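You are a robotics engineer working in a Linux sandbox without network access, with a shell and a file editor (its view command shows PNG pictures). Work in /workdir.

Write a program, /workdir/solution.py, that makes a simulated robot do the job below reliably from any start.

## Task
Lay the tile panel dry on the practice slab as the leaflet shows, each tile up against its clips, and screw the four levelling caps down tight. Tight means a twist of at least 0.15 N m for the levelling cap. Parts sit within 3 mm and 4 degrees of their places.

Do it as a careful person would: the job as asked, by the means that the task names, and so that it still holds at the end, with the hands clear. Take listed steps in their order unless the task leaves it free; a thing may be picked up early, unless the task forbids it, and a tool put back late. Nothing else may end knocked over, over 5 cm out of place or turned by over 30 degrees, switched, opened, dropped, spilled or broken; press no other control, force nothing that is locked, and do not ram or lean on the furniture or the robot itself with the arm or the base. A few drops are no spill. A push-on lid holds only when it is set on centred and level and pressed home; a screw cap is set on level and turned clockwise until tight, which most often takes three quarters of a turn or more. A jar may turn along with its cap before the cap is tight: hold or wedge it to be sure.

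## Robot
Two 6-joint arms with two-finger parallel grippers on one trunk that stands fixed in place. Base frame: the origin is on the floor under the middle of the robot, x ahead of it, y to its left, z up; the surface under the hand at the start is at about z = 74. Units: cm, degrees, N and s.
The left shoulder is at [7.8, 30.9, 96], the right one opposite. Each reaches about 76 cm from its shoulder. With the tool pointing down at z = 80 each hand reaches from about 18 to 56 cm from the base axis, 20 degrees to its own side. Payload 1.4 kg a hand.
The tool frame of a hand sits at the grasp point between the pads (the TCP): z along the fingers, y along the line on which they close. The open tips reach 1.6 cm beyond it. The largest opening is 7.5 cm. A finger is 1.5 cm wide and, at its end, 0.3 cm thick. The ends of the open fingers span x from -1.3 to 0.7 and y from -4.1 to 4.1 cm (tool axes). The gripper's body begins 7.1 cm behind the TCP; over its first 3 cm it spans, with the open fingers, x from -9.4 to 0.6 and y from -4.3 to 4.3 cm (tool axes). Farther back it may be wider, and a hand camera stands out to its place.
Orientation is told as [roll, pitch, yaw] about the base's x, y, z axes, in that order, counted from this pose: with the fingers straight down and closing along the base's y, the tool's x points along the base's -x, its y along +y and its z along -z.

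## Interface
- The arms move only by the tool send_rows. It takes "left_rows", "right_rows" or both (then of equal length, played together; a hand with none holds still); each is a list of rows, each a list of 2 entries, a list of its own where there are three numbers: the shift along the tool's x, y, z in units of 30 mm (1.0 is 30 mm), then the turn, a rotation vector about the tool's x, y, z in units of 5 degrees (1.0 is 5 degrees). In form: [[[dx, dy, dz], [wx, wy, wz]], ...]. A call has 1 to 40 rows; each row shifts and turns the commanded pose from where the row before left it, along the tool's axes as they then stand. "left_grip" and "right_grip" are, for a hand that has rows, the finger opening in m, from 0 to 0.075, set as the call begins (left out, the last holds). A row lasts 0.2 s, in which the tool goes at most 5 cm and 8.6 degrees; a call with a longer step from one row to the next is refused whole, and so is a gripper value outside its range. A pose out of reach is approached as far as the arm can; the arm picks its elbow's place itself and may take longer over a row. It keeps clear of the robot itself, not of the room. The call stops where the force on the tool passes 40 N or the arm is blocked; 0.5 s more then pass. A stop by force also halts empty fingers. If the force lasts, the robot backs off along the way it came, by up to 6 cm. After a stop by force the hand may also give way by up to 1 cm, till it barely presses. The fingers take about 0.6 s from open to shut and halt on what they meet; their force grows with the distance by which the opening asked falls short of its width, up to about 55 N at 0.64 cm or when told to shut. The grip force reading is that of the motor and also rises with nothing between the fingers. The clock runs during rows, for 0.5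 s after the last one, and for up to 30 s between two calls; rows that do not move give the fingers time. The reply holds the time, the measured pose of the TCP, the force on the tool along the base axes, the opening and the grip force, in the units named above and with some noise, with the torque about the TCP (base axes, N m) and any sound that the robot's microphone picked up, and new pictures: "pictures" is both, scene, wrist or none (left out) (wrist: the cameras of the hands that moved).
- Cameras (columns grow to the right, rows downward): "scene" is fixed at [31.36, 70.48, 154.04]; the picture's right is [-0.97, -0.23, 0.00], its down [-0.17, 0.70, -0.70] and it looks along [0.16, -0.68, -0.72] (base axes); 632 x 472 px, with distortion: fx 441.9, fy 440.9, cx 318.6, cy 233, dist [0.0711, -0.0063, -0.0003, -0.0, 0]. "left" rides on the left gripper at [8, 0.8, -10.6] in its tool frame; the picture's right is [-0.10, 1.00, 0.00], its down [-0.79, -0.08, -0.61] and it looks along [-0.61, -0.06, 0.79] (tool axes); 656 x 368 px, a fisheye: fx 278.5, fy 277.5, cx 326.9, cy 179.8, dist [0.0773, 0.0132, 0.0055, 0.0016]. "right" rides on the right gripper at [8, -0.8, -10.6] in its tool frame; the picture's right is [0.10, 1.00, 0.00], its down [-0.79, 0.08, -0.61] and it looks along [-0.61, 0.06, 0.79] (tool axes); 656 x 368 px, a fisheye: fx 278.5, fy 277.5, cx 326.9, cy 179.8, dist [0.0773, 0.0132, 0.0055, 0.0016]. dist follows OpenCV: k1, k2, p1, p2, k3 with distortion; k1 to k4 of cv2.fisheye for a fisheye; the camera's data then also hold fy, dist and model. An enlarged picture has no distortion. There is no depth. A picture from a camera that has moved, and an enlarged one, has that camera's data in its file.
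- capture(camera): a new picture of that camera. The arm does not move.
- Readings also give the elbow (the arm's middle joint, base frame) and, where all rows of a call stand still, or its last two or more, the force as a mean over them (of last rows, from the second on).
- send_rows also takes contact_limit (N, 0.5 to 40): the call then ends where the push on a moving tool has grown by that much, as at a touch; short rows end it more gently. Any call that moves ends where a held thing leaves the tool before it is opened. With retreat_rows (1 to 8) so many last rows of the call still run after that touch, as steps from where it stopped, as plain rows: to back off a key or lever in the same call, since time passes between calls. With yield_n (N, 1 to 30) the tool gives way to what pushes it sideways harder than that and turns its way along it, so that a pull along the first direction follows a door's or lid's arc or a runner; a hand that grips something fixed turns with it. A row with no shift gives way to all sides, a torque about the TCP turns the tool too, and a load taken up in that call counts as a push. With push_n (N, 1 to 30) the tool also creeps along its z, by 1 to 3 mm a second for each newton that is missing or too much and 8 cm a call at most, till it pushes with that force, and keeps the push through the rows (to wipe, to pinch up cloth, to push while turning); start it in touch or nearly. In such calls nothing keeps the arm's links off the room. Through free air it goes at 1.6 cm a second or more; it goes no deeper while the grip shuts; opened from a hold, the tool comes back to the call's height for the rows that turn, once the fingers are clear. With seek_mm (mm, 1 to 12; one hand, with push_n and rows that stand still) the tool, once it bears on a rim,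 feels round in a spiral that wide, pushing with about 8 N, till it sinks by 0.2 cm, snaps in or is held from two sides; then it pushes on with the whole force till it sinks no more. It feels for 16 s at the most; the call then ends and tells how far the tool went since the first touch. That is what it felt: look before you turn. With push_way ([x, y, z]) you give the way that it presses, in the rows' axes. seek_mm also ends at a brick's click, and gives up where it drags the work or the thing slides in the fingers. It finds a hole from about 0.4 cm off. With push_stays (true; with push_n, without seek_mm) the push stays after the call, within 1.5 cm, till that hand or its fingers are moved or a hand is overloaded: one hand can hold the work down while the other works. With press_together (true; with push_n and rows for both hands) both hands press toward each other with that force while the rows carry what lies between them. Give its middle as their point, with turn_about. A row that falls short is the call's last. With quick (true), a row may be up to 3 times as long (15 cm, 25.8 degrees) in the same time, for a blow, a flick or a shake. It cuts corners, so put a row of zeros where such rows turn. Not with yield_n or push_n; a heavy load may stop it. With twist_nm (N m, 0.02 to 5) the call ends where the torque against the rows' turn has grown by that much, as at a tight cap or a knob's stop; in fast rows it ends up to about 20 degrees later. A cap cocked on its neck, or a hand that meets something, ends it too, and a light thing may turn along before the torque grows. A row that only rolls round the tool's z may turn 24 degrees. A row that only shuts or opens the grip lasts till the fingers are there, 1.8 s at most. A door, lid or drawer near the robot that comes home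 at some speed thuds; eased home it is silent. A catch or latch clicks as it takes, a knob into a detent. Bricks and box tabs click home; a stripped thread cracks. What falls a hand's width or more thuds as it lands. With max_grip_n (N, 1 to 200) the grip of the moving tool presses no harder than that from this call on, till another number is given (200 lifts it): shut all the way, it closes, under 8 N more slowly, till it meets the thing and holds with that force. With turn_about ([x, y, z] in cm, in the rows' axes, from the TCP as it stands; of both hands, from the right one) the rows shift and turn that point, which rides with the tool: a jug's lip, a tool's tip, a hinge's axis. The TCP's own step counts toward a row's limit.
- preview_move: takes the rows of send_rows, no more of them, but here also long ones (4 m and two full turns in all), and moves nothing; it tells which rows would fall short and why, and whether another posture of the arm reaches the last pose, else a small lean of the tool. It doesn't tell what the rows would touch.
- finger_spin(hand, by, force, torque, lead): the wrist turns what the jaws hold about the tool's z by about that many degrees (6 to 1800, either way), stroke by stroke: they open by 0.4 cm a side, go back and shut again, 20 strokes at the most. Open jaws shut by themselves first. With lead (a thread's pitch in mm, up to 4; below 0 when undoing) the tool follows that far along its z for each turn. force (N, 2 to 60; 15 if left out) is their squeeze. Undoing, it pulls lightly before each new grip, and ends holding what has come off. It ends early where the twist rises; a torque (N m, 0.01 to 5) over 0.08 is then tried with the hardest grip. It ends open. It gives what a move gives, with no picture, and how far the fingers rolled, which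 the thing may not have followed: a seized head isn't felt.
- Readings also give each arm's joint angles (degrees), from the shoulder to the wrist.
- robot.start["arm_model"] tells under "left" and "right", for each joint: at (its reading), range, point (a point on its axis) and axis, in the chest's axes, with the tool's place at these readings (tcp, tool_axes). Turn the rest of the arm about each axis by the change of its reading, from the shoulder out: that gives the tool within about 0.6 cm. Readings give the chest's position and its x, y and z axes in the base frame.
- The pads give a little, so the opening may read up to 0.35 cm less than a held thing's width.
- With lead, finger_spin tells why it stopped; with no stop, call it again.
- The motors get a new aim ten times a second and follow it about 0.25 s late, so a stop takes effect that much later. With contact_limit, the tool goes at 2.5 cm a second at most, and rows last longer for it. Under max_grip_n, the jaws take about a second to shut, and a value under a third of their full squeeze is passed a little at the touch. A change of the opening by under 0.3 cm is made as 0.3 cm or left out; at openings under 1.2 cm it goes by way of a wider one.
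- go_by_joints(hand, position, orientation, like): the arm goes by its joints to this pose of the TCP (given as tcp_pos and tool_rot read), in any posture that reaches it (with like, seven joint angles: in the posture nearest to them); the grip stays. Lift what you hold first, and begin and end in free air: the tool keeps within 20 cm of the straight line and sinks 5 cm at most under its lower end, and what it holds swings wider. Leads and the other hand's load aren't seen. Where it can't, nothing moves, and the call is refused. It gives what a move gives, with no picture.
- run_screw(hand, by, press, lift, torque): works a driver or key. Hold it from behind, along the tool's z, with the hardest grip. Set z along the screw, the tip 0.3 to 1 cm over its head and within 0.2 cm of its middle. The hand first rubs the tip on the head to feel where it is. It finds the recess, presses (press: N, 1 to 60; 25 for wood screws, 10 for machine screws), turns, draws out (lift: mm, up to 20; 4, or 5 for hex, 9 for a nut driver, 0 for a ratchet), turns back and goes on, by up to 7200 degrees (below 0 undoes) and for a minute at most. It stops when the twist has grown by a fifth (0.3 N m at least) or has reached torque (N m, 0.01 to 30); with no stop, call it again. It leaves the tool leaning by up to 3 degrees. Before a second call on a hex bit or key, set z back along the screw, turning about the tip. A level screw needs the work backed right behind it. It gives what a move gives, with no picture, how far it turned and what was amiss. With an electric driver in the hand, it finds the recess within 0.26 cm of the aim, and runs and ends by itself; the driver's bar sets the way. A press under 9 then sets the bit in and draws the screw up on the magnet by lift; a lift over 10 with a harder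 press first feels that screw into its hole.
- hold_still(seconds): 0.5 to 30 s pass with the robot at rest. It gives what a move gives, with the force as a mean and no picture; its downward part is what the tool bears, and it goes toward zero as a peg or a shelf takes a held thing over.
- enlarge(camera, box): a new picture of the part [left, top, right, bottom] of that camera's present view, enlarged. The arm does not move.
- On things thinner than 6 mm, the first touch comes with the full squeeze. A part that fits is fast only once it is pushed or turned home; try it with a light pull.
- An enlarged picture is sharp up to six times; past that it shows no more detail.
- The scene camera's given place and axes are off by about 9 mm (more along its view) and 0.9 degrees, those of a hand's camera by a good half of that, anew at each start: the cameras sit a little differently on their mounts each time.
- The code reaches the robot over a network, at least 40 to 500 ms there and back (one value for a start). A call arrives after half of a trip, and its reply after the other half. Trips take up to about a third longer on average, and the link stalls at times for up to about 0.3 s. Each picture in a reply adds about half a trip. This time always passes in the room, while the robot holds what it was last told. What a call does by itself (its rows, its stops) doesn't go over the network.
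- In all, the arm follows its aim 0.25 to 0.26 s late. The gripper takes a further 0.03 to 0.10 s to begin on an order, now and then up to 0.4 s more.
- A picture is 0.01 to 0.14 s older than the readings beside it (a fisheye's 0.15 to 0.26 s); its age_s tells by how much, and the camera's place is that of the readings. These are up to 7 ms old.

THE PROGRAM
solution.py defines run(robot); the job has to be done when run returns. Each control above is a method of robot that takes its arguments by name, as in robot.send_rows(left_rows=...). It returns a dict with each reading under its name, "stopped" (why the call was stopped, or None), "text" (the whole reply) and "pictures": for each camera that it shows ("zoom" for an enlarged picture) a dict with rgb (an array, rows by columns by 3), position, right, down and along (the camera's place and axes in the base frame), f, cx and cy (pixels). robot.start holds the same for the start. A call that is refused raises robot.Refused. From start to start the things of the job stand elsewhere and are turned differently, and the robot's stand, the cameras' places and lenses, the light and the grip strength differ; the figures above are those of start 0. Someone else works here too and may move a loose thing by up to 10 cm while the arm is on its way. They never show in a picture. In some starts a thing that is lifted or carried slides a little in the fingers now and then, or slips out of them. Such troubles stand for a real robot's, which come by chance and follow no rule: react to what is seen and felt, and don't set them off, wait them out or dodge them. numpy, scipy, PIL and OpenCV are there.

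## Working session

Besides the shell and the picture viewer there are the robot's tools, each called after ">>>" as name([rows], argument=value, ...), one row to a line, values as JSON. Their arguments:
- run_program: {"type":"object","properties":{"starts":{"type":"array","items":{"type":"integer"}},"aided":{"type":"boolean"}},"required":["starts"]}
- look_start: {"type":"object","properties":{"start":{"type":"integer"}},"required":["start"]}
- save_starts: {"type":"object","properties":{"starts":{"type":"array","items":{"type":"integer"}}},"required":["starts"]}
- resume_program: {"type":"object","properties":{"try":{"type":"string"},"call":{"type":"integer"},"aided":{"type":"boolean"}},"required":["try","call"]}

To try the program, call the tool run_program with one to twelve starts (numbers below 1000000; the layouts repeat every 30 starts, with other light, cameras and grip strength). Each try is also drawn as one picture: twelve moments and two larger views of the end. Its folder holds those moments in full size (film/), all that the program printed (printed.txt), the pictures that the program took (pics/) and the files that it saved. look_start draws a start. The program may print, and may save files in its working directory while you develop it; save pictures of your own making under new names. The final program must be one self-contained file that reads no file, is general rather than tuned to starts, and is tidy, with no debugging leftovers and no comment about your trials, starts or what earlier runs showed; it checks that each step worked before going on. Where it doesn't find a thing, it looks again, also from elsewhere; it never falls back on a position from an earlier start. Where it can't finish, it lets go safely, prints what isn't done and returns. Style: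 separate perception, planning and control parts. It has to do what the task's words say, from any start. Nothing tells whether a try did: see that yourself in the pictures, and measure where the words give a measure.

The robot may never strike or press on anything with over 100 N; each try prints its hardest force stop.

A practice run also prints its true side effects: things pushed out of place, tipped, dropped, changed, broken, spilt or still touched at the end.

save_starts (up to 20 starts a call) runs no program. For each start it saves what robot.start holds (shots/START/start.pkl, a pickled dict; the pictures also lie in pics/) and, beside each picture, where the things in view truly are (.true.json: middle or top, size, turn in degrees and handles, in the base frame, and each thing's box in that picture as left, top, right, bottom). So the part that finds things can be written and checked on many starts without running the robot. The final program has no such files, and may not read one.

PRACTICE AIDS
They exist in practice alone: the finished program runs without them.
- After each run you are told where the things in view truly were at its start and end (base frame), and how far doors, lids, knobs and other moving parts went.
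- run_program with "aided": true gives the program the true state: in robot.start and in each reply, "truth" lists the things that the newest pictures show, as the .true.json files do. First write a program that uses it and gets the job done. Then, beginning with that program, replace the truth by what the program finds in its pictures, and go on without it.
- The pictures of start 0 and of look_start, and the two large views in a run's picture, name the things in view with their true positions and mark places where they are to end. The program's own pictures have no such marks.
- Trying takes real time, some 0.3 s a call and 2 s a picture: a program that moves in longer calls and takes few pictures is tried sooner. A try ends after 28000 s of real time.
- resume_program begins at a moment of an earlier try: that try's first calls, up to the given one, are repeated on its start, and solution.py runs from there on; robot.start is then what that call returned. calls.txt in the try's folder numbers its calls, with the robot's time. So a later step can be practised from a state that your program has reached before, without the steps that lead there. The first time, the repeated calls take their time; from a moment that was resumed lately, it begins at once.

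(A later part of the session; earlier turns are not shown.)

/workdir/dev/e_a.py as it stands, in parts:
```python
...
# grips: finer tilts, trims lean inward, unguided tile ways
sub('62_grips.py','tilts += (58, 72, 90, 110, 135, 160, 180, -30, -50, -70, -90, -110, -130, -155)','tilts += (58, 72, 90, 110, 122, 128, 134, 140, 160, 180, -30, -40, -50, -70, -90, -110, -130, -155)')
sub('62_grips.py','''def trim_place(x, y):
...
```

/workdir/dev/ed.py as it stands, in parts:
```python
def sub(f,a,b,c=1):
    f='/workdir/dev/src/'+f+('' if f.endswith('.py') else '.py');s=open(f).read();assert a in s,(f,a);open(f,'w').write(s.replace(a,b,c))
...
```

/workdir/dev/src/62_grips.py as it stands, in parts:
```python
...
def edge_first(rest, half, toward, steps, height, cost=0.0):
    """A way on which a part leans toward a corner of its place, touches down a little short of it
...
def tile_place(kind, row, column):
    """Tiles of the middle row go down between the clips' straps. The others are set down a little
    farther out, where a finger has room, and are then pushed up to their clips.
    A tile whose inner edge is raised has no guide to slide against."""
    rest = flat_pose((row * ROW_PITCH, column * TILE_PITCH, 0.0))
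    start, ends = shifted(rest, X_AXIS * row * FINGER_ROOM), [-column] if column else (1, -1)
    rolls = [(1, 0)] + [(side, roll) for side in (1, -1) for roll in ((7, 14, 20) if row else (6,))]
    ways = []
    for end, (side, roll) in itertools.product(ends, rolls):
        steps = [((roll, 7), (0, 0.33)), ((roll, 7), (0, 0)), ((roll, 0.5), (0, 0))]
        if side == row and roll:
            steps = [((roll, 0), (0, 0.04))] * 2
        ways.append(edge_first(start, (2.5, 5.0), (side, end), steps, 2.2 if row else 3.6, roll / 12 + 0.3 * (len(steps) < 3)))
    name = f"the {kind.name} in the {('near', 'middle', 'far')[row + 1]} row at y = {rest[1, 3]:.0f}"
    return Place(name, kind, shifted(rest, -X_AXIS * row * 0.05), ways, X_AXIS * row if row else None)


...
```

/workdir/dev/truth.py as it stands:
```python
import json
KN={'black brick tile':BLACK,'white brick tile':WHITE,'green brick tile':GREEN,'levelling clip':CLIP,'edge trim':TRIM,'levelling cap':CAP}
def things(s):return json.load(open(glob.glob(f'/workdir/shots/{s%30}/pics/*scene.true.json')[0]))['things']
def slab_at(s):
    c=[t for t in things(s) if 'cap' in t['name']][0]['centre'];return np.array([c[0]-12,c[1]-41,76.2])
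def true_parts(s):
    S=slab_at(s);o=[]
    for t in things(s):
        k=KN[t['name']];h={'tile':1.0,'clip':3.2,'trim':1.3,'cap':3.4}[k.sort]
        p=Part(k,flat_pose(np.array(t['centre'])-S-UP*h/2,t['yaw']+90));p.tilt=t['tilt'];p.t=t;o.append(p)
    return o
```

```bash
cd /workdir/dev; python - <<'E'
from ed import *
sub('62_grips.py','''        steps = [((roll, 7), (0, 0.33)), ((roll, 7), (0, 0)), ((roll, 0.5), (0, 0))]
        if side == row and roll:
            steps = [((roll, 0), (0, 0.04))] * 2
        ways.append(edge_first(start, (2.5, 5.0), (side, end), steps, 2.2 if row else 3.6, roll / 12 + 0.3 * (len(steps) < 3)))
''','''        unguided = side == row and roll > 0
        steps = [((roll, 0), (0, 0.04))] * 3 if unguided else [((roll, 7), (0, 0.33)), ((roll, 7), (0, 0)), ((roll, 0.5), (0, 0))]
        ways.append(edge_first(start, (2.5, 5.0), (side, end), steps, 2.2 if row else 3.6, roll / 12 + 0.3 * unguided))
''')
E
cat ed.py mk.sh mock.py; tail -40 /tmp/mock6.txt; cat tp.py
```

```text
def sub(f,a,b,c=1):
    f='/workdir/dev/src/'+f+('' if f.endswith('.py') else '.py');s=open(f).read();assert a in s,(f,a);open(f,'w').write(s.replace(a,b,c))
def between(f,a,b,new):
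    f='/workdir/dev/src/'+f+('' if f.endswith('.py') else '.py');s=open(f).read();i=s.index(a);j=s.index(b,i+1) if b else len(s);open(f,'w').write(s[:i]+new+s[j:])
#!/bin/bash
# mk.sh [experiment.py] : builds solution.py with recorder; "final" builds the clean one
cd /workdir/dev
if [ "$1" = final ]; then cat src/*.py | grep -v '# DEV$' > ../solution.py
else cat src/*.py $1 rec.py > ../solution.py; fi
python3 -m py_compile ../solution.py && wc -l ../solution.py
# logic test: ideal robot, fake vision, injected faults.  python3 mock.py START FAULTRATE [v]
exec(open('/workdir/dev/lib.py').read());exec(open('/workdir/dev/truth.py').read())
import random,io,traceback,collections
def desc(T):return ''
class R_:
    n=0
    def note(s,**k):pass
    def checkpoint(s,j):pass
REC=R_()
Lag.lead=lambda s,*a:np.zeros(6);Lag.learn=lambda s,*a:None
Arm.give=lambda s,*a:np.zeros(6)
PL=[p for st in leaflet_steps() for p in st]
class Mock:
    class Refused(Exception):pass
    def __init__(s,start,f):
        s.f=f;s.S=slab_at(start);s.P=true_parts(start);s.t=0;s.cnt=collections.Counter()
        while sum(p.kind is CAP for p in s.P)<4:s.P.append(Part(CAP,flat_pose((12,41-6*sum(p.kind is CAP for p in s.P),-1))))
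        s.st=pickle.load(open(f'/workdir/shots/{start%30}/start.pkl','rb'))
        s.L={h:Linkage(1 if h=='left' else -1,s.st['chest position']) for h in('left','right')}
        s.T={h:read_pose(s.st,h) for h in s.L};s.w={h:7.5 for h in s.L};s.held={h:None for h in s.L}
        s.start=dict(s.st,**s.reply())
        s.start['pictures']=s.st['pictures']
    def work(s,h):return shifted(s.T[h],-s.S)
    def reply(s,stopped=None):
        r=dict(stopped=stopped,text='',pictures={'left':None,'right':None})
        for h in s.L:
            T=s.T[h];r[h+'_tcp_pos']=T[:3,3].copy();r[h+'_tool_rot']=Rotation.from_matrix(T[:3,:3]@FINGERS_DOWN).as_euler('xyz',degrees=True)
            r[h+'_joint angles']=np.insert(s.L[h].joints(T),2,0);r[h+'_grip_width']=s.w[h];r[h+'_contact_force']=r[h+'_moment']=[0,0,0]
        return r
    def luck(s,p,name):
        x=random.random()<p*s.f;s.cnt[name]+=x;return x
    def drop(s,h,wild=False):
        p=s.held[h][0];s.held[h]=None
        for pl in PL:
            if pl.kind is p.kind and not wild:
                e=pl.error(p)
                if norm(e[:2])<1.0 and e[2]<1.6:
                    p.pose=flat_pose(pl.pose[:3,3]+(UP*max(e[2],0) if p.kind is CAP else 0)+(pl.outward*e[0]*pl.outward[0] if pl.outward is not None else 0))
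                    if s.luck(.15,'misseat') and not getattr(p,'spun',0)>100:p.pose=shifted(p.pose,(.0,.5,.2))
                    return
        c=p.centre+(np.r_[np.random.randn(2)*2,0] if wild else 0)
        z=Terrain([q for q in s.P if q is not p]).heights(c[None])[0]
        p.pose=flat_pose((*c[:2],min(z,1.0)),yaw_of(p.pose))
    def send_rows(s,**k):
        h='left' if 'left_rows' in k else 'right';rows=k[h+'_rows'];REC.n+=1;s.t+=.2*len(rows)+.9
        assert 1<=len(rows)<=40
        if s.luck(.002,'refused'):raise s.Refused('mock')
        g=k.get(h+'_grip')
        if g is not None:
            assert 0<=g<=.075;g*=100
            if s.held[h] and g>s.w[h]:s.drop(h)
            if not s.held[h]:
                s.w[h]=g;W=s.work(h);mid=apply(W,(0,0,.8))
                p=min(s.P,key=lambda p:p.distance(mid[None])[0])
                if g==0 and p.distance(mid[None])[0]<.5 and not s.luck(.08,'miss'):
                    pts=apply(inverse(W)@p.pose,p.kind.shape.skin[0]);pts=pts[(abs(pts[:,0])<1.2)&(pts[:,2]<1.4)&(pts[:,2]>-1)]
                    s.w[h]=np.ptp(pts[:,1])-.1 if len(pts) else 0;s.held[h]=(p,inverse(W)@p.pose)
        for d,w in rows:
            assert norm(d)*3<=5.0 and norm(w)*5<=8.6
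            if norm(d)>.01 and s.luck(.0006,'force'):return s.reply('the force passed 40 N')
            s.T[h]=s.T[h]@pose(np.array(d)*3,turn(np.array(w)*5))
            if s.held[h]:
                p,rel=s.held[h]
                if 'twist_nm' in k and p.kind is CAP:
                    dy=-(s.T[h][:3,:3]@np.array(w)*5)[2];p.pose=shifted(p.pose,-UP*dy/360*.3);p.spun=getattr(p,'spun',0)+dy
                    tq=(1.0-p.pose[2,3])*1200*.02
                    if tq>k['twist_nm'] and dy>0:return s.reply('the torque has grown')
                elif getattr(p,'spun',0)==0 or 'twist_nm' not in k and p.kind is not CAP:p.pose=s.work(h)@rel
                else:p.pose=s.work(h)@rel
                if 'twist_nm' not in k and s.luck(.001,'slip'):
                    s.drop(h,True);s.w[h]=0;return s.reply('the held thing left')
        if s.luck(.004,'nudge'):
            p=random.choice(s.P)
            if not over_slab(p.centre):
                q=Part(p.kind,shifted(p.pose,np.r_[np.random.randn(2)*3,0]))
                if not over_slab(q.centre,6) and (abs(q.centre[:2])<(18,50)).all() and all(o is p or o.distance(apply(q.pose,q.kind.shape.skin[0])).min()>.5 for o in s.P):p.pose=q.pose
        return s.reply()
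    def go_by_joints(s,hand,position,orientation,like):
        REC.n+=1;s.t+=1.5
        if s.luck(.05,'refused2'):raise s.Refused('mock')
        s.T[hand]=pose(position,Rotation.from_euler('xyz',orientation,degrees=True).as_matrix()@FINGERS_DOWN);return s.reply()
def fs(e,*a):
    e.calibration.state[:]=0;e.calibration.base=pose(-M.S);e.knows_slab=not M.luck(.2,'noslab')
Eye.find_slab=fs;Eye.learn_from_slab=lambda e,*a:not M.luck(.03,'unanch');Eye.learn_from_fingers=lambda e,l:True;Eye.last=None
Eye.look=lambda e,p,j,sl,o:(setattr(e,'joints',j),setattr(e,'slack',sl),e._update(Look([],None,None,o)))[-1]
Arm.enlarge=lambda *a:None
def inview(p,look):
    c=look.in_camera(p.centre);return norm(c)<45 and unit(c)[2]>.65
def update(sc,look,sought=None):
    for p in list(sc.parts):
        if not p.placed and inview(p,look):
            q=min((q for q in M.P if q.kind is p.kind),key=lambda q:norm(q.centre-p.centre))
            if norm(q.centre-p.centre)<1:p.pose=q.pose.copy()
            else:sc.lose(p)
    for q in M.P:
        if q.kind in sc.lacking() and inview(q,look) and not any(p.kind is q.kind and norm(p.centre-q.centre)<1.7 for p in sc.parts):
            sc.parts.append(Part(q.kind,q.pose.copy(),spread_of(.05,.5),.9))
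Scene.update=update
def refine(sc,p,guess,level,looks):
    q=min((q for q in M.P if q.kind is p.kind),key=lambda q:norm(q.pose[:3,3]-guess[:3,3]))
    if norm(q.centre-apply(guess,p.kind.shape.centre))>1.5:return []
    p.pose,p.spread=q.pose.copy(),spread_of(.03,.2);return [.9]*len(looks)
Scene.refine=refine;Scene.is_gone=lambda *a:True
def find_in_hand(kind,guess,look,others):
    for h in M.held:
        if M.held[h]:
            p=M.held[h][0];return min(p.pose@symmetries(kind),key=lambda T:norm(T-guess)),False
    return None,False
_push=Hands.push
def push(h,pu,d):
    _push(h,pu,d);c=apply(pu.tool,(0,0,1))+pu.direction*3
    p=min(M.P,key=lambda p:norm(p.centre-c))
    if not M.luck(.2,'badpush'):p.pose=shifted(p.pose,pu.direction*d)
Hands.push=push
_screw=Hands.screw
def screw(h,st,ht):
    r=_screw(h,st,ht)
    if M.luck(.2,'drag'):
        p=min((p for p in M.P if p.kind.sort=='tile' and abs(p.centre[0])>3),key=lambda p:norm(p.centre-st.foot));p.pose=shifted(p.pose,X_AXIS*np.sign(p.centre[0])*.4)
    return r
Hands.screw=screw
st=int(sys.argv[1]);random.seed(st);np.random.seed(st);M=Mock(st,float(sys.argv[2]));t0=time.time();buf=io.StringIO()
try:
    with contextlib.redirect_stdout(sys.stdout if len(sys.argv)>3 else buf):run(M)
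except Exception:traceback.print_exc()
open(f'/tmp/mock{st}.txt','w').write(buf.getvalue())
bad=[pl.name for pl in PL if not any(q.kind is pl.kind and pl.admits(q) for q in M.P)]
print(st,'calls',REC.n,'robot s %.0f cpu %.0f'%(M.t,time.time()-t0),dict(+M.cnt),'BAD',bad,'caps',[round((1-p.pose[2,3])*24,2) for p in M.P if p.kind is CAP],buf.getvalue()[-200:].split('\n')[-2:])
   #602 inspect -80 not anchored
   #605 inspect 0 [0.9] [0. 0. 0. 0. 0. 0.] sd [0.03 0.03 0.03 0.2  0.2  0.2 ] True True
#605 no pick for the white tile in the middle row at y = 10 [ 5.26 11.79  0.5 ] 0.0
#605 looking for white tile [ 5.26 11.79  0.5 ]
   #607 search [([2.0, 40.0, -0.5], 0.9), ([2.0, 24.0, -0.5], 0.9), ([5.3, 11.8, 0.5], 0.9)]
#607 review the edge trim at y = 16
   #609 inspect -80 [0.9] [0. 0. 0. 0. 0. 0.] sd [0.03 0.03 0.03 0.2  0.2  0.2 ] True True
#611 STOPPED in confirm: the force passed 40 N
   #616 inspect -80 [0.9] [0. 0. 0. 0. 0. 0.] sd [0.03 0.03 0.03 0.2  0.2  0.2 ] True True
   #618 inspect 0 [0.9 0.9] [0. 0. 0. 0. 0. 0.] sd [0.03 0.03 0.03 0.2  0.2  0.2 ] True True
#618 review the black tile in the middle row at y = 0
   #620 inspect -80 [0.9] [0. 0. 0. 0. 0. 0.] sd [0.03 0.03 0.03 0.2  0.2  0.2 ] True True
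#620 no pick for the white tile in the middle row at y = 10 [ 5.26 11.79  0.5 ] 0.0
#620 looking for white tile [ 5.26 11.79  0.5 ]
   #622 search [([2.0, 40.0, -0.5], 0.9), ([2.0, 24.0, -0.5], 0.9), ([5.3, 11.8, 0.5], 0.9)]
#622 review the edge trim at y = 16
   #624 inspect -80 [0.9] [0. 0. 0. 0. 0. 0.] sd [0.03 0.03 0.03 0.2  0.2  0.2 ] True True
   #626 inspect 0 [0.9 0.9] [0. 0. 0. 0. 0. 0.] sd [0.03 0.03 0.03 0.2  0.2  0.2 ] True True
#626 review the black tile in the middle row at y = 0
   #628 inspect -80 [0.9] [0. 0. 0. 0. 0. 0.] sd [0.03 0.03 0.03 0.2  0.2  0.2 ] True True
#628 no pick for the white tile in the middle row at y = 10 [ 5.26 11.79  0.5 ] 0.0
#628 looking for white tile [ 5.26 11.79  0.5 ]
   #630 search [([2.0, 40.0, -0.5], 0.9), ([2.0, 24.0, -0.5], 0.9), ([5.3, 11.8, 0.5], 0.9)]
#630 review the edge trim at y = 16
   #632 inspect -80 [0.9] [0. 0. 0. 0. 0. 0.] sd [0.03 0.03 0.03 0.2  0.2  0.2 ] True True
   #635 inspect 0 [0.9 0.9] [0. 0. 0. 0. 0. 0.] sd [0.03 0.03 0.03 0.2  0.2  0.2 ] True True
#635 review the black tile in the middle row at y = 0
   #637 inspect -80 [0.9] [0. 0. 0. 0. 0. 0.] sd [0.03 0.03 0.03 0.2  0.2  0.2 ] True True
#637 no pick for the white tile in the middle row at y = 10 [ 5.26 11.79  0.5 ] 0.0
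#637 review the edge trim at y = 16
   #639 inspect -80 [0.9] [0. 0. 0. 0. 0. 0.] sd [0.03 0.03 0.03 0.2  0.2  0.2 ] True True
   #641 inspect 0 [0.9 0.9] [0. 0. 0. 0. 0. 0.] sd [0.03 0.03 0.03 0.2  0.2  0.2 ] True True
#641 looking for white tile [ 5.26 11.79  0.5 ]
   #643 search [([2.0, 40.0, -0.5], 0.9), ([2.0, 24.0, -0.5], 0.9), ([5.3, 11.8, 0.5], 0.9)]
#643 review the edge trim at y = 16
   #645 inspect -80 [0.9] [0. 0. 0. 0. 0. 0.] sd [0.03 0.03 0.03 0.2  0.2  0.2 ] True True
   #647 inspect 0 [0.9 0.9] [0. 0. 0. 0. 0. 0.] sd [0.03 0.03 0.03 0.2  0.2  0.2 ] True True
#647 review the black tile in the middle row at y = 0
   #649 inspect -80 [0.9] [0. 0. 0. 0. 0. 0.] sd [0.03 0.03 0.03 0.2  0.2  0.2 ] True True
Not done: the white tile in the middle row at y = 10 is not in place; the green tile in the far row at y = 10 is not in place; the white tile in the far row at y = 0 is not in place; the green tile in the far row at y = -10 is not in place; the green tile in the near row at y = 10 is not in place; the white tile in the near row at y = 0 is not in place; the green tile in the near row at y = -10 is not in place; the cap at x = 3, y = 5 is not in place; the cap at x = 3, y = -5 is not in place; the cap at x = -3, y = 5 is not in place; the cap at x = -3, y = -5 is not in place.
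exec(open('/workdir/dev/lib.py').read());exec(open('/workdir/dev/truth.py').read())
class A:
    def __init__(s,h,S):
        s.hand=h;s.calibration=Calibration(Linkage(1 if h=='left' else -1,(0,0,96)),np.eye(4));s.calibration.base=pose(-S)
def desc(T):
    z=T[:3,2];y=T[:3,1];return f'yaw{math.degrees(math.atan2(-y[0],y[1])):.0f} t{math.degrees(math.asin(-T[2,0])):.0f} r{math.degrees(math.asin(y[2])):.0f}'
def sim(s,v=True):
    S=slab_at(s);arms=[A(h,S) for h in('left','right')];P=true_parts(s)
    while sum(p.kind is CAP for p in P)<4:P.append(Part(CAP,flat_pose((12,41-6*sum(p.kind is CAP for p in P),-1))))
    sc=Scene();sc.parts=P;out=[];t0=time.time();worst=0;rel=0;wp=0
    for step in leaflet_steps():
        while step:
            R=[best_route(arms,[p for p in P if p.kind is pl.kind and not p.placed],sc,pl) for pl in step];r=max(R,key=lambda r:r.cost if r else 0)
            pk=r.pick()
            if pk is None:out.append('FAIL '+r.place.name);step.remove(r.place);continue
            pu=r.put(pk.arm,pk.grip);worst=max(worst,r.cost)
            if v:print(f'{r.place.name:46s} {r.cost:.1f} {pk.arm.hand} {r.part.centre} {desc(pk.tool)} {pk.cost:.1f} -> {"" if pu.is_final else pu.way.rest[:3,3]} {desc(pu.poses[-1]@pk.grip.tool)} {pu.cost:.1f}')
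            r.part.pose=pu.way.rest
            if pu.is_final:
                pl=r.place
                if pl.outward is not None:
                    p=plan_push(arms,Terrain(P),pl.pose[:3,3]+pl.outward*3.25-Y_AXIS*np.sign(pl.pose[1,3]),-pl.outward,6.8,(.3,.95))
                    if v:print('    push',p and (p.arm.hand,desc(p.tool),round(p.cost,1)))
                    wp=max(wp,p.cost if p else 99)
                r.part.pose=r.place.pose;r.part.placed=True;step.remove(r.place)
            else:rel+=1
            if rel>25:return
    print(s,S[:2],'worst %.1f push %.1f relays %d %.0fs'%(worst,wp,rel,time.time()-t0),out)
if __name__=='__main__':
    for s in sys.argv[1:]:sim(int(s),len(sys.argv)==2)
```

```bash
cd /workdir/dev; cat src/70_arm.py src/40_arm_model.py
```

```text
# =============================================================================
# Control: moving a soft arm whose joints stick
# =============================================================================

ROW_SHIFT, ROW_TURN, MOST_ROWS = 30.0 / 10, 5.0, 40
OUT_OF_REACH = "out of reach"
JOINT_STIFFNESS = np.array([0.7, 1.4, 1.4, 0.11, 0.11, 0.11])


def read_pose(reply, hand):
    rotation = Rotation.from_euler("xyz", reply[hand + "_tool_rot"], degrees=True).as_matrix()
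    return pose(reply[hand + "_tcp_pos"], rotation @ FINGERS_DOWN)


def eased(count):
    """Shares of a way for that many rows, starting and ending gently."""
    speeds = np.minimum(np.minimum(np.arange(1, count + 1), np.arange(count, 0, -1)), 3)
    return np.cumsum(speeds) / speeds.sum()


class Stopped(Exception):
    """The robot has ended a move by itself: the hand met something, or lost what it held."""


class Lag:
    """By how many degrees each joint trails its command, learnt by a Kalman filter for each.

    The terms are a middle, the friction against either way, the growth of both with the lever of
    the hand's weight, and the sag under a load."""

    USUAL = [(0.03, -0.13, -0.38, 0.08, -0.03, 0.03), (0.35, 1.47, 0.9, 0.75, 0.7, 0.63),
             (0.0, -0.1, 0.0, 0.0, 0.35, 0.0), (0.0, 0.28, 0.0, 0.15, 0.0, 0.0), (1.0,) * 6]
    SIGMAS = [(0.1, 0.12, 0.22, 0.15, 0.07, 0.1), (0.05, 0.07, 0.1, 0.1, 0.05, 0.06),
              (0.0, 0.1, 0.25, 0.2, 0.15, 0.0), (0.0, 0.05, 0.2, 0.1, 0.05, 0.0), (0.35,) * 6]
    SCATTER = np.array([0.12, 0.22, 0.33, 0.26, 0.13, 0.14])

    def __init__(self):
        self.weights = np.array(self.USUAL).T
        self.spread = np.array([np.diag(sigmas ** 2) for sigmas in np.array(self.SIGMAS).T])

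    @staticmethod
    def terms(directions, levers, sag):
        return np.stack([np.ones(6), directions, levers / 10, directions * levers / 10, sag], 1)

    def lead(self, *state):
        return (self.weights * self.terms(*state)).sum(axis=1)

    def learn(self, trails, directions, levers, sag):
        terms = self.terms(directions, levers, sag)
        misfits = trails - (self.weights * terms).sum(axis=1)
        for j in np.flatnonzero(directions):
            shared = self.spread[j] @ terms[j]
            expected = terms[j] @ shared + self.SCATTER[j] ** 2
            gain = shared / max(expected, misfits[j] ** 2 / 6)
            self.weights[j] += gain * misfits[j]
            self.spread[j] -= np.outer(gain, shared)


class Arm:
    """One arm. It leads its commands by the joints' lag, and by what they give under a force.

    load is the weight in the hand and its point in the tool frame; bend is the part of the
    command that makes the tool press on something. The command is reckoned from the rows sent,
    and drifts; reckoned counts the calls since it was last set outright."""

    def __init__(self, robot, hand):
        self.robot, self.hand, self.side = robot, hand, 1 if hand == "left" else -1
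        start = robot.start
        self.linkage = Linkage(self.side, start["chest position"])
        self.eye = Eye(self.linkage, start["pictures"][hand], read_pose(start, hand))
        self.calibration, self.lag = self.eye.calibration, Lag()
        self.load, self.bend, self.came, self.reckoned = None, np.zeros(6), np.zeros(6), 0
        self.aim = read_pose(start, hand)
        self.joints, self.slack = self.linkage.joints(self.aim), np.zeros(6)
        self._take(start)
        self.goal = self.posture

    @property
    def tool(self):
        return self.calibration.tool(self.joints, self.slack)

    @property
    def posture(self):
        """The joints' readings without their play."""
        return self.joints - self.calibration.play * self.slack

    @property
    def command(self):
        return self.linkage.joints(self.aim)

    def _take(self, reply):
        """Takes up the readings of a reply; the joints and the tool's pose refine each other."""
        coarse = np.delete(reply[self.hand + "_joint angles"], 2)
        weights = 1 / np.array([0.006] * 3 + [0.03] * 3)
        slope = derivative(self.linkage.tool, coarse) * weights[:, None]
        misfit = twist_between(self.linkage.tool(coarse), read_pose(reply, self.hand)) * weights
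        joints = coarse + np.linalg.solve(slope.T @ slope + np.eye(6) / 0.03 ** 2, slope.T @ misfit)
        self.slack = np.clip(self.slack + (joints - self.joints) / self.calibration.play, -1, 1)
        self.calibration.travel(joints - self.joints)
        self.joints, self.opening = joints, reply[self.hand + "_grip_width"]
        self.force, self.moment = np.array(reply[self.hand + "_contact_force"]), np.array(reply[self.hand + "_moment"])  # DEV
        return reply

    def give(self, posture, force, point):
        """By how much the joints give when the tool exerts a force (N) at a point of its own frame."""
        slope = derivative(lambda joints: self.calibration.tool(joints, 0.0) @ pose(point), posture)
        return slope[:3].T @ np.degrees(force) / 100 / JOINT_STIFFNESS

    def _burden(self, posture):
        """The levers of the hand's weight, and the sag under the load."""
        sag = np.zeros(6) if self.load is None else self.give(posture, UP * self.load[0], self.load[1])
        return self.linkage.levers(posture), sag

    def _rows(self, aims):
        rows = []
        for aim in aims:
            step = inverse(self.aim) @ aim
            shift, spin = step[:3, 3], turn_vector(step[:3, :3])
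            parts = max(1, math.ceil(norm(shift) / 4.9), math.ceil(norm(spin) / 8.5))
            for i in range(parts):
                along = turn(spin * i / parts).T @ shift / parts
                rows.append([(along / ROW_SHIFT).tolist(), (spin / parts / ROW_TURN).tolist()])
            self.aim = aim
        return rows

    def send(self, commands, opening=None, **options):
        """Plays joint commands as rows. Gives the last reply."""
        self.came, self.reckoned = np.zeros(6), self.reckoned + 1
        rows = self._rows([self.linkage.tool(np.clip(command, LOWEST_JOINTS + 0.5, HIGHEST_JOINTS - 0.5))
                           for command in commands])
        if opening is not None:
            options[self.hand + "_grip"] = min(max(opening, 0.0), WIDEST_OPENING) / 100
        for first in range(0, len(rows), MOST_ROWS):
            try:
                reply = self._take(self.robot.send_rows(**{self.hand + "_rows": rows[first:first + MOST_ROWS]}, **options))
                reason = reply["stopped"] or (OUT_OF_REACH in reply["text"] and OUT_OF_REACH)
            except self.robot.Refused as refusal:
                reason = f"refused: {refusal}"
            if reason:
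                self.take_aim()
                raise Stopped(reason)
        return reply

    def _at_ease(self):
        """The command with which the arm stays where it is and presses on nothing."""
        return self.joints + self.lag.lead(np.zeros(6), *self._burden(self.joints))

    def set_command(self, joints):
        """Sets the command outright, to joint angles near the present ones. Gives whether the robot took it."""
        aim = self.linkage.tool(joints)
        angles = Rotation.from_matrix(aim[:3, :3] @ FINGERS_DOWN).as_euler("xyz", degrees=True)
        before = self.tool  # DEV
        try:
            self._take(self.robot.go_by_joints(hand=self.hand, position=aim[:3, 3].tolist(), orientation=angles.tolist(),
                                               like=np.insert(self.joints, 2, 0.0).tolist()))
        except self.robot.Refused:
            print("   refused")  # DEV
            return False
        REC.note(tag="sync", hand=self.hand, calls=self.reckoned, jump=twist_between(before, self.tool))  # DEV
        self.aim, self.reckoned = aim, 0
        return True

    def take_aim(self):
        """Sets the command anew where the arm stands. The robot changes it by itself whenever either arm is stopped."""
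        joints = np.clip(self._at_ease(), LOWEST_JOINTS + 3, HIGHEST_JOINTS - 3)
        if not any(self.set_command(joints + lift * np.array([0, -1, 0.5, 0, 0, 0])) for lift in (0.0, 0.5, 1.5, 3.0)):
            self.aim, self.reckoned = self.linkage.tool(self.joints), math.inf
        self.goal, self.bend = self.posture, np.zeros(6)

    def cancel_drift(self, calls):
        if self.reckoned >= calls:
            self.set_command(self.command)

    def relax(self):
        """Takes the push out of the arm, so that it stays put when it is freed."""
        self.send([self._at_ease()])
        self.goal, self.bend = self.posture, np.zeros(6)

    def follow(self, postures, speeds, opening=None, press=None, surge=0.0, **options):
        """Moves through the postures, to each at about so many cm a row. Gives the ways the joints last turned.

        press is a force and its point; it builds up on the way, and the arm then goes on from its
        last goal rather than from where it is, and so keeps its push. Between the first rows and
        the last it presses harder by surge times that force. With a limit on their squeeze among the
        options, the jaws get to their opening before the arm sets out."""
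        way = np.array([self.posture if press is None else self.goal, *postures])
        bend = np.zeros(6) if press is None else self.give(way[-1], *press)
        tools = [self.linkage.tool(posture) for posture in way]
        steps = [twist_between(a, b) for a, b in zip(tools, tools[1:])]
        lengths = np.cumsum([0.0] + [max(norm(step[:3]) / speed, norm(step[3:]) / min(4 * speed, 7.5), 1e-6)
                                     for step, speed in zip(steps, np.broadcast_to(speeds, len(steps)))])
        count = math.ceil(max(lengths[-1] + min(lengths[-1], 2), np.abs(bend - self.bend).max() / 0.8))
        shares = np.r_[0, eased(count)]
        timed = np.stack([np.interp(shares * lengths[-1], lengths, angles) for angles in way.T], 1)
        commands, directions, run = self._led(timed)
        commands += self.bend + np.outer(shares, bend - self.bend)
        for i in range(1, count if surge else 0):
            commands[i] += surge * min(i, count - i, 2) / 2 * self.give(timed[i], *press)
        try:
            self.send([self.command, *commands] if "max_grip_n" in options else commands, opening, **options)
        except Stopped as stop:
            if str(stop) == OUT_OF_REACH and not options:
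                self.linkage.barred.append(way[-1])
            raise
        self.goal, self.bend = way[-1], bend
        if press is None:
            self.slack = np.where(run > 1.5, directions, self.slack)
        REC.note(tag="follow", hand=self.hand, q=self.joints, cmd=self.command, goal=self.goal, dirs=directions, run=run, bend=bend, slack=self.slack, load=self.load, press=press, tool=self.tool)  # DEV
        return directions * (run > 1.0)

    def _led(self, timed):
        """Commands that lead each joint along its timed angles. Small turns back are left out."""
        ahead, directions, run = self.command - self.bend - timed[0], np.zeros(6), np.zeros(6)
        commands, held, burden = [], timed[0].copy(), self._burden(timed[-1])
        for i, posture in enumerate(timed[1:], 1):
            coming = np.sign(timed[i:] - timed[i - 1:-1])
            same_way = np.cumprod(coming == coming[0], axis=0).sum(axis=0)
            stretch = timed[i - 1 + same_way, np.arange(6)] - held
            going = (np.abs(stretch) > 0.08) | (coming[0] == directions)
            going &= (posture - held) * coming[0] > 0
            run = np.where(going, np.where(coming[0] == directions, run, 0) + np.abs(posture - held), run)
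            directions = np.where(going, coming[0], directions)
            ahead = np.where(going, self.lag.lead(directions, *burden) + self.calibration.play * directions, ahead)
            if i == 1:
                commands.append(held + ahead)
            held = np.where(going, posture, held)
            commands.append(held + ahead)
        return np.array(commands), directions, run

    def travel(self, postures, speeds, opening=None):
        """Moves through free air, so that the lag can be learnt once the arm has come to rest.
        If it ends far off, the command is not what it was reckoned to be."""
        self.came = self.follow(postures, speeds, opening)
        if norm(twist_between(self.linkage.tool(self.posture), self.linkage.tool(self.goal))[:3]) > 1.0:
            print("   far off", twist_between(self.linkage.tool(self.posture), self.linkage.tool(self.goal)))  # DEV
            self.take_aim()
            self.follow(postures[-1:], 1.0)

    def glide(self, tools, speeds, opening=None, press=None, **options):
        """Moves the tool along straight lines through some poses."""
        postures, paces = [], []
        start = self.tool if press is None else self.calibration.tool(self.goal, 0.0)
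        for a, b, speed in zip([start, *tools], tools, np.broadcast_to(speeds, len(tools))):
            twist = twist_between(a, b)
            count = 1 + int(max(norm(twist[:3]) / 1.5, norm(twist[3:]) / 5))
            postures += [self.calibration.joints(moved(a, twist * (i + 1) / count)) for i in range(count)]
            paces += [speed] * count
        self.follow(postures, paces, opening, press, **options)

    def grip(self, opening, **options):
        self.send([self.command], opening, **options)

    def picture(self):
        """A picture from the hand's camera once the arm has come to rest."""
        came, pictures = self.came, self.send([self.command], pictures="wrist")["pictures"]
        REC.note(tag="lag", hand=self.hand, trail=self.command - self.joints, came=came, burden=self._burden(self.joints), lead=self.lag.lead(came, *self._burden(self.joints)), weights=self.lag.weights.copy())  # DEV
        self.lag.learn(self.command - self.joints, came, *self._burden(self.joints))
        return (pictures if self.hand in pictures else self.robot.capture(camera=self.hand)["pictures"])[self.hand]

    def look(self, closely=None):
        """Takes a picture and, if points are given, an enlarged one round them."""
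        look = self.eye.look([self.picture()], self.joints, self.slack, self.opening)
        if closely is not None:
            self.enlarge(look, closely)
        return look

    def enlarge(self, look, points):
        wide = look.views[0]
        pixels = wide.project(look.in_camera(points))
        half = np.clip(np.ptp(pixels, axis=0).max() / 2 + 12, 60, 150)
        middle = np.clip((pixels.min(axis=0) + pixels.max(axis=0)) / 2, half, wide.size - half)
        box = [int(v) for v in (*(middle - half), *(middle + half))]
        look.views.append(View(self.robot.enlarge(camera=self.hand, box=box)["pictures"]["zoom"], self.eye.grey))


# =============================================================================
# Perception: where an arm really is, learnt from its pictures of the slab and of its own fingers
# =============================================================================

UPPER_ARM, FOREARM, ELBOW_BEND = 26.4, math.hypot(6.0, 24.5), math.degrees(math.atan2(6.0, 24.5))
SHOULDER_OFFSET, WRIST_LINK, TOOL_OFFSET = 2.0, 7.4, np.array([4.4, 0.0, 16.63])
LOWEST_JOINTS = np.array([-148.0, -88.0, 31.0, -88.0, 2.0, -118.0])
HIGHEST_JOINTS = np.array([72.0, 118.0, 175.0, 88.0, 178.0, 118.0])


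class Linkage:
    """An arm's joints as its motors tell them, in the robot's base frame.
    barred lists the postures that the robot has not let it take."""

    def __init__(self, side, chest):
        self.side, self.barred = side, []
        self.shoulder = np.asarray(chest) + (6.0, 30.0 * side, 0.0)
        self.flange = np.array([[1, 0, 0], [0, 0, -side], [0, side, 0]], float)

    def chain(self, joints):
        """The points of shoulder, elbow, forearm's end and wrist, and the tool's pose."""
        swing = turn(UP * -self.side * joints[0])
        pitches = np.radians(np.cumsum(joints[1:4]) - (0, ELBOW_BEND, 0))
        links = np.stack([np.sin(pitches), np.zeros(3), np.cos(pitches)], 1) * [[UPPER_ARM], [FOREARM], [WRIST_LINK]]
        points = self.shoulder + np.cumsum(np.vstack([X_AXIS * SHOULDER_OFFSET, links]), axis=0) @ swing.T
        rotation = (swing @ turn(Y_AXIS * sum(joints[1:4])) @ turn(X_AXIS * -self.side * joints[4])
                    @ turn(Y_AXIS * joints[5]) @ self.flange)
        return points, pose(points[3] + rotation @ TOOL_OFFSET, rotation)

    def tool(self, joints):
        return self.chain(joints)[1]

    def joints(self, tools):
        """The joint angles for poses of the tool. Beyond reach the elbow's angle runs out of range."""
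        x, y, z = np.moveaxis(tools[..., :3, 3] - tools[..., :3, :3] @ TOOL_OFFSET - self.shoulder, -1, 0)
        swing = np.arctan2(y, x)
        east, north, up = np.moveaxis(tools[..., :3, :3], (-2, -1), (0, 1))
        outward, sideways = east * np.cos(swing) + north * np.sin(swing), north * np.cos(swing) - east * np.sin(swing)
        roll = np.arccos(np.clip(-self.side * sideways[2], -1, 1))
        pitch = np.arctan2(outward[2], up[2]) % (2 * np.pi)
        across = outward * np.cos(pitch) - up * np.sin(pitch)
        out = np.hypot(x, y) - SHOULDER_OFFSET - WRIST_LINK * np.sin(pitch)
        rise = z - WRIST_LINK * np.cos(pitch)
        cosine = (out * out + rise * rise - UPPER_ARM ** 2 - FOREARM ** 2) / (2 * UPPER_ARM * FOREARM)
        bend = np.arccos(np.clip(cosine, -1, 1))
        lift = np.arctan2(out, rise) - np.arctan2(FOREARM * np.sin(bend), UPPER_ARM + FOREARM * np.cos(bend))
        elbow = bend + math.radians(ELBOW_BEND)
        return np.degrees(np.stack([-self.side * swing, lift, elbow - 2 * np.maximum(0, cosine - 1), pitch - lift - elbow,
                                    roll, self.side * np.arctan2(across[1], across[0])], -1))

    def levers(self, joints):
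        """The lever with which the hand's weight turns each joint."""
        points, tool = self.chain(joints)
        weight = points[3] + 7.0 * tool[:3, 2]
        swing = turn(UP * -self.side * joints[0])
        out = (weight - points[:3]) @ swing[:, 0]
        aside = self.side * (weight - points[3]) @ swing[:, 1]
        return np.array([0.0, out[0] - 40.0, out[1] - 25.0, out[2], aside, 0.0])


class Calibration:
    """A Kalman filter over the errors of one arm: where its readings put the tool in the work frame.

    The state holds the joints' offsets, their play, their sag under the hand's weight, the shift
    and lean of the whole arm, the camera's seat on the hand, and a passing rest in the joints and
    in the tool's position that fades as the arm moves on.
    """

    OFFSET, PLAY, SAG, MOUNT, SEAT = (slice(i, i + 6) for i in range(0, 30, 6))
    REST, JOINT_REST, TOOL_REST = slice(30, 39), slice(30, 36), slice(36, 39)
    REST_SIGMAS = np.array([0.09, 0.02, 0.02, 0.08, 0.04, 0.05, 0.025, 0.025, 0.025])

    def __init__(self, linkage, camera_in_tool):
        self.linkage, self.camera_in_tool = linkage, camera_in_tool
        self.base = pose((0, 0, -SLAB_Z_IN_BASE))
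        self.state = np.zeros(39)
        self.state[self.OFFSET] = (0, 0.8, -0.3, 0, 0, 0)
        self.state[self.PLAY] = (0.22, 0.06, 0.02, 0.05, 0.15, 0.13)
        self.state[self.SAG] = (0, 0.004, 0, 0.045, 0.02, 0)
        self.state[self.MOUNT] = (0, 0, -0.4, 0, -0.9, 0)
        self.spread = np.diag(np.concatenate([
            (2.6, 1.0, 1.0, 2.2, 2.0, 2.5), [0.04] * 6, (1e-4, 0.008, 0.008, 0.02, 0.03, 1e-4),
            (2.5, 2.5, 0.5, 0.3, 0.5, 1e-4), [0.6] * 3, [0.45] * 3, self.REST_SIGMAS]) ** 2)

    def _true_joints(self, joints, slack, state):
        return (joints + state[self.OFFSET] + state[self.JOINT_REST] - state[self.PLAY] * slack
                + state[self.SAG] * self.linkage.levers(joints))

    def _mount(self, state):
        shoulder = pose(self.linkage.shoulder)
        return shifted(self.base @ moved(shoulder, state[self.MOUNT]) @ inverse(shoulder), state[self.TOOL_REST])

    def tool(self, joints, slack, state=None):
        """The tool's pose for these readings; slack tells, from -1 to 1, which way each joint trails."""
        state = self.state if state is None else state
        return self._mount(state) @ self.linkage.tool(self._true_joints(joints, slack, state))

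    def camera(self, state=None):
        """The camera's pose in the tool frame."""
        return moved(self.camera_in_tool, (self.state if state is None else state)[self.SEAT])

    def rough_joints(self, tools):
        return self.linkage.joints(inverse(self._mount(self.state)) @ tools) - self.state[self.OFFSET]

    def joints(self, tool):
        """The readings at which the tool stands at this pose, with each joint amid its play."""
        rough = self.rough_joints(tool)
        return 2 * rough + self.state[self.OFFSET] - self._true_joints(rough, 0.0, self.state)

    @property
    def play(self):
        return np.maximum(self.state[self.PLAY], 0.01)

    def travel(self, change):
        """Lets the passing rest fade after the joints have turned by that much."""
        fade = np.ones(39)
        fade[self.JOINT_REST] = np.exp(-0.05 - np.abs(change) / 1.5)
        fade[self.TOOL_REST] = math.exp(-0.02 - np.abs(change).max() / 20)
        self.state *= fade
        self.spread *= np.outer(fade, fade)
        self.spread[self.REST, self.REST] += np.diag((1 - fade[self.REST] ** 2) * self.REST_SIGMAS ** 2)

    def unsettle(self, factor):
        self.spread[self.REST, self.REST] += np.diag(self.REST_SIGMAS ** 2) * factor

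    def learn(self, shows, measure, doubt):
        """Learns from a fit. shows(state) is the pose at which a thing should be seen;
        measure(pose, spread) fits it, or gives None; doubt is the spread of one picture alone."""
        slope, expected = derivative(shows, self.state), shows(self.state)
        spread = slope @ self.spread @ slope.T + doubt
        fit = measure(expected, spread)
        if fit is None:
            return None
        misfit = twist_between(expected, fit.pose)
        surprise = misfit @ np.linalg.solve(spread, misfit) / 20
        if surprise > 1:
            self.unsettle(surprise)
            spread = slope @ self.spread @ slope.T + doubt * surprise
        gain = self.spread @ slope.T @ np.linalg.inv(spread)
        self.state = self.state + gain @ misfit
        self.state += gain @ (slope @ gain @ misfit - twist_between(expected, shows(self.state)))
        self.spread = self.spread - gain @ (spread - fit.spread) @ gain.T
        return fit
```

```bash
cd /workdir/dev; (timeout 500 python3 mock.py 7 1 2>&1 | tail -3) & (timeout 500 python3 tp.py 6 0 2 12 14 2>&1 | tail; timeout 200 python3 mock.py 9 0 | tail -3) ; wait
```

```text
7 calls 1007 robot s 2516 cpu 56 {'refused': 1, 'force': 5, 'nudge': 6, 'unanch': 3, 'refused2': 10, 'miss': 8, 'slip': 1, 'misseat': 22, 'badpush': 2} BAD ['the green tile in the far row at y = 10'] caps [np.float64(-0.18), np.float64(-0.18), np.float64(-0.18), np.float64(-0.18)] ['Not done: the green tile in the far row at y = 10 does not seem to sit well.', '']
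6 [55.  4.] worst 3.6 push 2.5 relays 2 25s []
0 [55.1 -1.9] worst 4.6 push 2.7 relays 0 23s []
2 [55. -6.] worst 4.7 push 2.7 relays 1 22s []
12 [55.  9.] worst 4.6 push 3.1 relays 2 25s []
14 [ 46.9 -11.6] worst 2.3 push 1.3 relays 0 21s []
9 calls 695 robot s 1823 cpu 41 {} BAD [] caps [np.float64(-0.31), np.float64(-0.28), np.float64(-0.18), np.float64(-0.26)] ['The panel is laid and its caps are tight.', '']
```

```bash
cd /workdir/dev; grep -n "green tile in the far row at y = 10" /tmp/mock7.txt | head -40; grep -n "tighten\|loosen" /tmp/mock7.txt | head
```

```text
239:#382 the green tile in the far row at y = 10: left  cost 2.8 lean 0
258:#405 no pick for the green tile in the far row at y = 10 [ 4.21 10.55  0.5 ] 0.0
262:#411 NOT SEATED the green tile in the far row at y = 10 False
263:#411 no pick for the green tile in the far row at y = 10 [ 4.21 10.55  0.5 ] 0.0
267:#418 NOT SEATED the green tile in the far row at y = 10 False
268:#418 no pick for the green tile in the far row at y = 10 [ 4.21 10.55  0.5 ] 0.0
273:#426 NOT SEATED the green tile in the far row at y = 10 False
279:#432 no pick for the green tile in the far row at y = 10 [ 4.21 10.55  0.5 ] 0.0
283:#439 NOT SEATED the green tile in the far row at y = 10 False
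284:#439 no pick for the green tile in the far row at y = 10 [ 4.21 10.55  0.5 ] 0.0
593:Not done: the green tile in the far row at y = 10 does not seem to sit well.
487:#745 tighten the cap at x = -3, y = 5: left 140  cost 1.5 h 1.15
505:#798 tighten the cap at x = -3, y = -5: right 140  cost 1.5 h 1.14
527:#857 tighten the cap at x = 3, y = 5: left 110  cost 1.9 h 1.14
552:#920 tighten the cap at x = 3, y = -5: right 110  cost 1.9 h 1.07
```

```bash
cd /workdir/dev; ./mk.sh; rm -rf src_018; cp -r src src_018; cat rec.py
```

```text
2848 ../solution.py


# ---- dev recorder
import pickle as _pk,copy as _cp,time as _tm,os as _os,datetime as _dt
_T0=_dt.datetime.now();_LIMIT=100*60
def _real():return (_dt.datetime.now()-_T0).total_seconds()
class _Enough(BaseException):pass
np.set_printoptions(precision=2,suppress=True,linewidth=170)
def desc(T):
    y=T[:3,1];return f'{T[:3,3].round(1)} yaw{math.degrees(math.atan2(-y[0],y[1])):.0f} t{math.degrees(math.asin(-T[2,0])):.0f} r{math.degrees(math.asin(y[2])):.0f}'
_ARM=('aim','joints','slack','goal','opening','bend')
class _Rec:
    def __init__(s,robot):
        s._r=robot;s.Refused=robot.Refused;s.start=robot.start;s._f=open('rec.pkl','wb');s.n=0;s.t=0;s._put('start',{},robot.start)
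    def _put(s,name,kw,r):
        r=dict(r);r['pictures']={k:{a:b for a,b in p.items() if a!='rgb'} for k,p in r.get('pictures',{}).items()}
        if name=='start':s._start=r
        _pk.dump((name,kw,r),s._f);s._f.flush()
    def note(s,**kw):_pk.dump(('note',kw,s.n),s._f);s._f.flush()
    def checkpoint(s,job):
        h=job.hands;P=job.scene.parts;print(f'-- #{s.n} t {s.t:.0f} real {_real():.0f} cpu {_tm.process_time():.0f}')
        if h.held is None:s.note(tag='ck',start=s._start,n=s.n,busy=[a.hand for a in h.busy],
            arms=[dict({k:getattr(a,k) for k in _ARM},cal=(a.calibration.state,a.calibration.spread,a.calibration.base),grey=a.eye.grey,lag=(a.lag.weights,a.lag.spread)) for a in h.arms],
            parts=[(p.kind.name,p.pose,p.spread,p.credit,p.placed) for p in P],places=[(P.index(p.part) if p.part in P else None,p.tries,getattr(p,'tight',False)) for p in job.places])
    def restore(s,ck):
        s.start=s._start=ck['start'];job=Job(s);h=job.hands;K={k.name:k for k in STOCK}
        for a,d in zip(h.arms,ck['arms']):
            for k in _ARM:setattr(a,k,d[k])
            a.calibration.state,a.calibration.spread,a.calibration.base=d['cal'];a.eye.grey=d['grey'];a.eye.knows_slab=True;a.lag.weights,a.lag.spread=d['lag']
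        h.busy=[a for a in h.arms if a.hand in ck['busy']];job.scene.parts=P=[Part(K[p[0]],*p[1:]) for p in ck['parts']]
        for p,(i,t,tight) in zip(job.places,ck['places']):p.part=None if i is None else P[i];p.tries=t;p.tight=tight
        return job
    def __getattr__(s,name):
        f=getattr(s._r,name)
        def g(**kw):
            if _real()>_LIMIT:raise _Enough()
            try:r=f(**kw)
            except s.Refused as e:
                _pk.dump(('refused',kw,str(e)),s._f);raise
            s.n+=1;s.t=r.get('time',s.t);s._put(name,kw,r);return r
        return g
_run=run
def run(robot):
    global REC
    REC=_Rec(robot)
    import sys;out=sys.stdout;sys.stdout=open('log.txt','w',buffering=1)
    try:_run(REC)
    except _Enough:print('TIME LIMIT')
    finally:
        print(f'END #{REC.n} t {REC.t:.0f} real {_real():.0f} cpu {_tm.process_time():.0f}');sys.stdout=out;print(''.join(open('log.txt').readlines()[-2:])[-260:])
```

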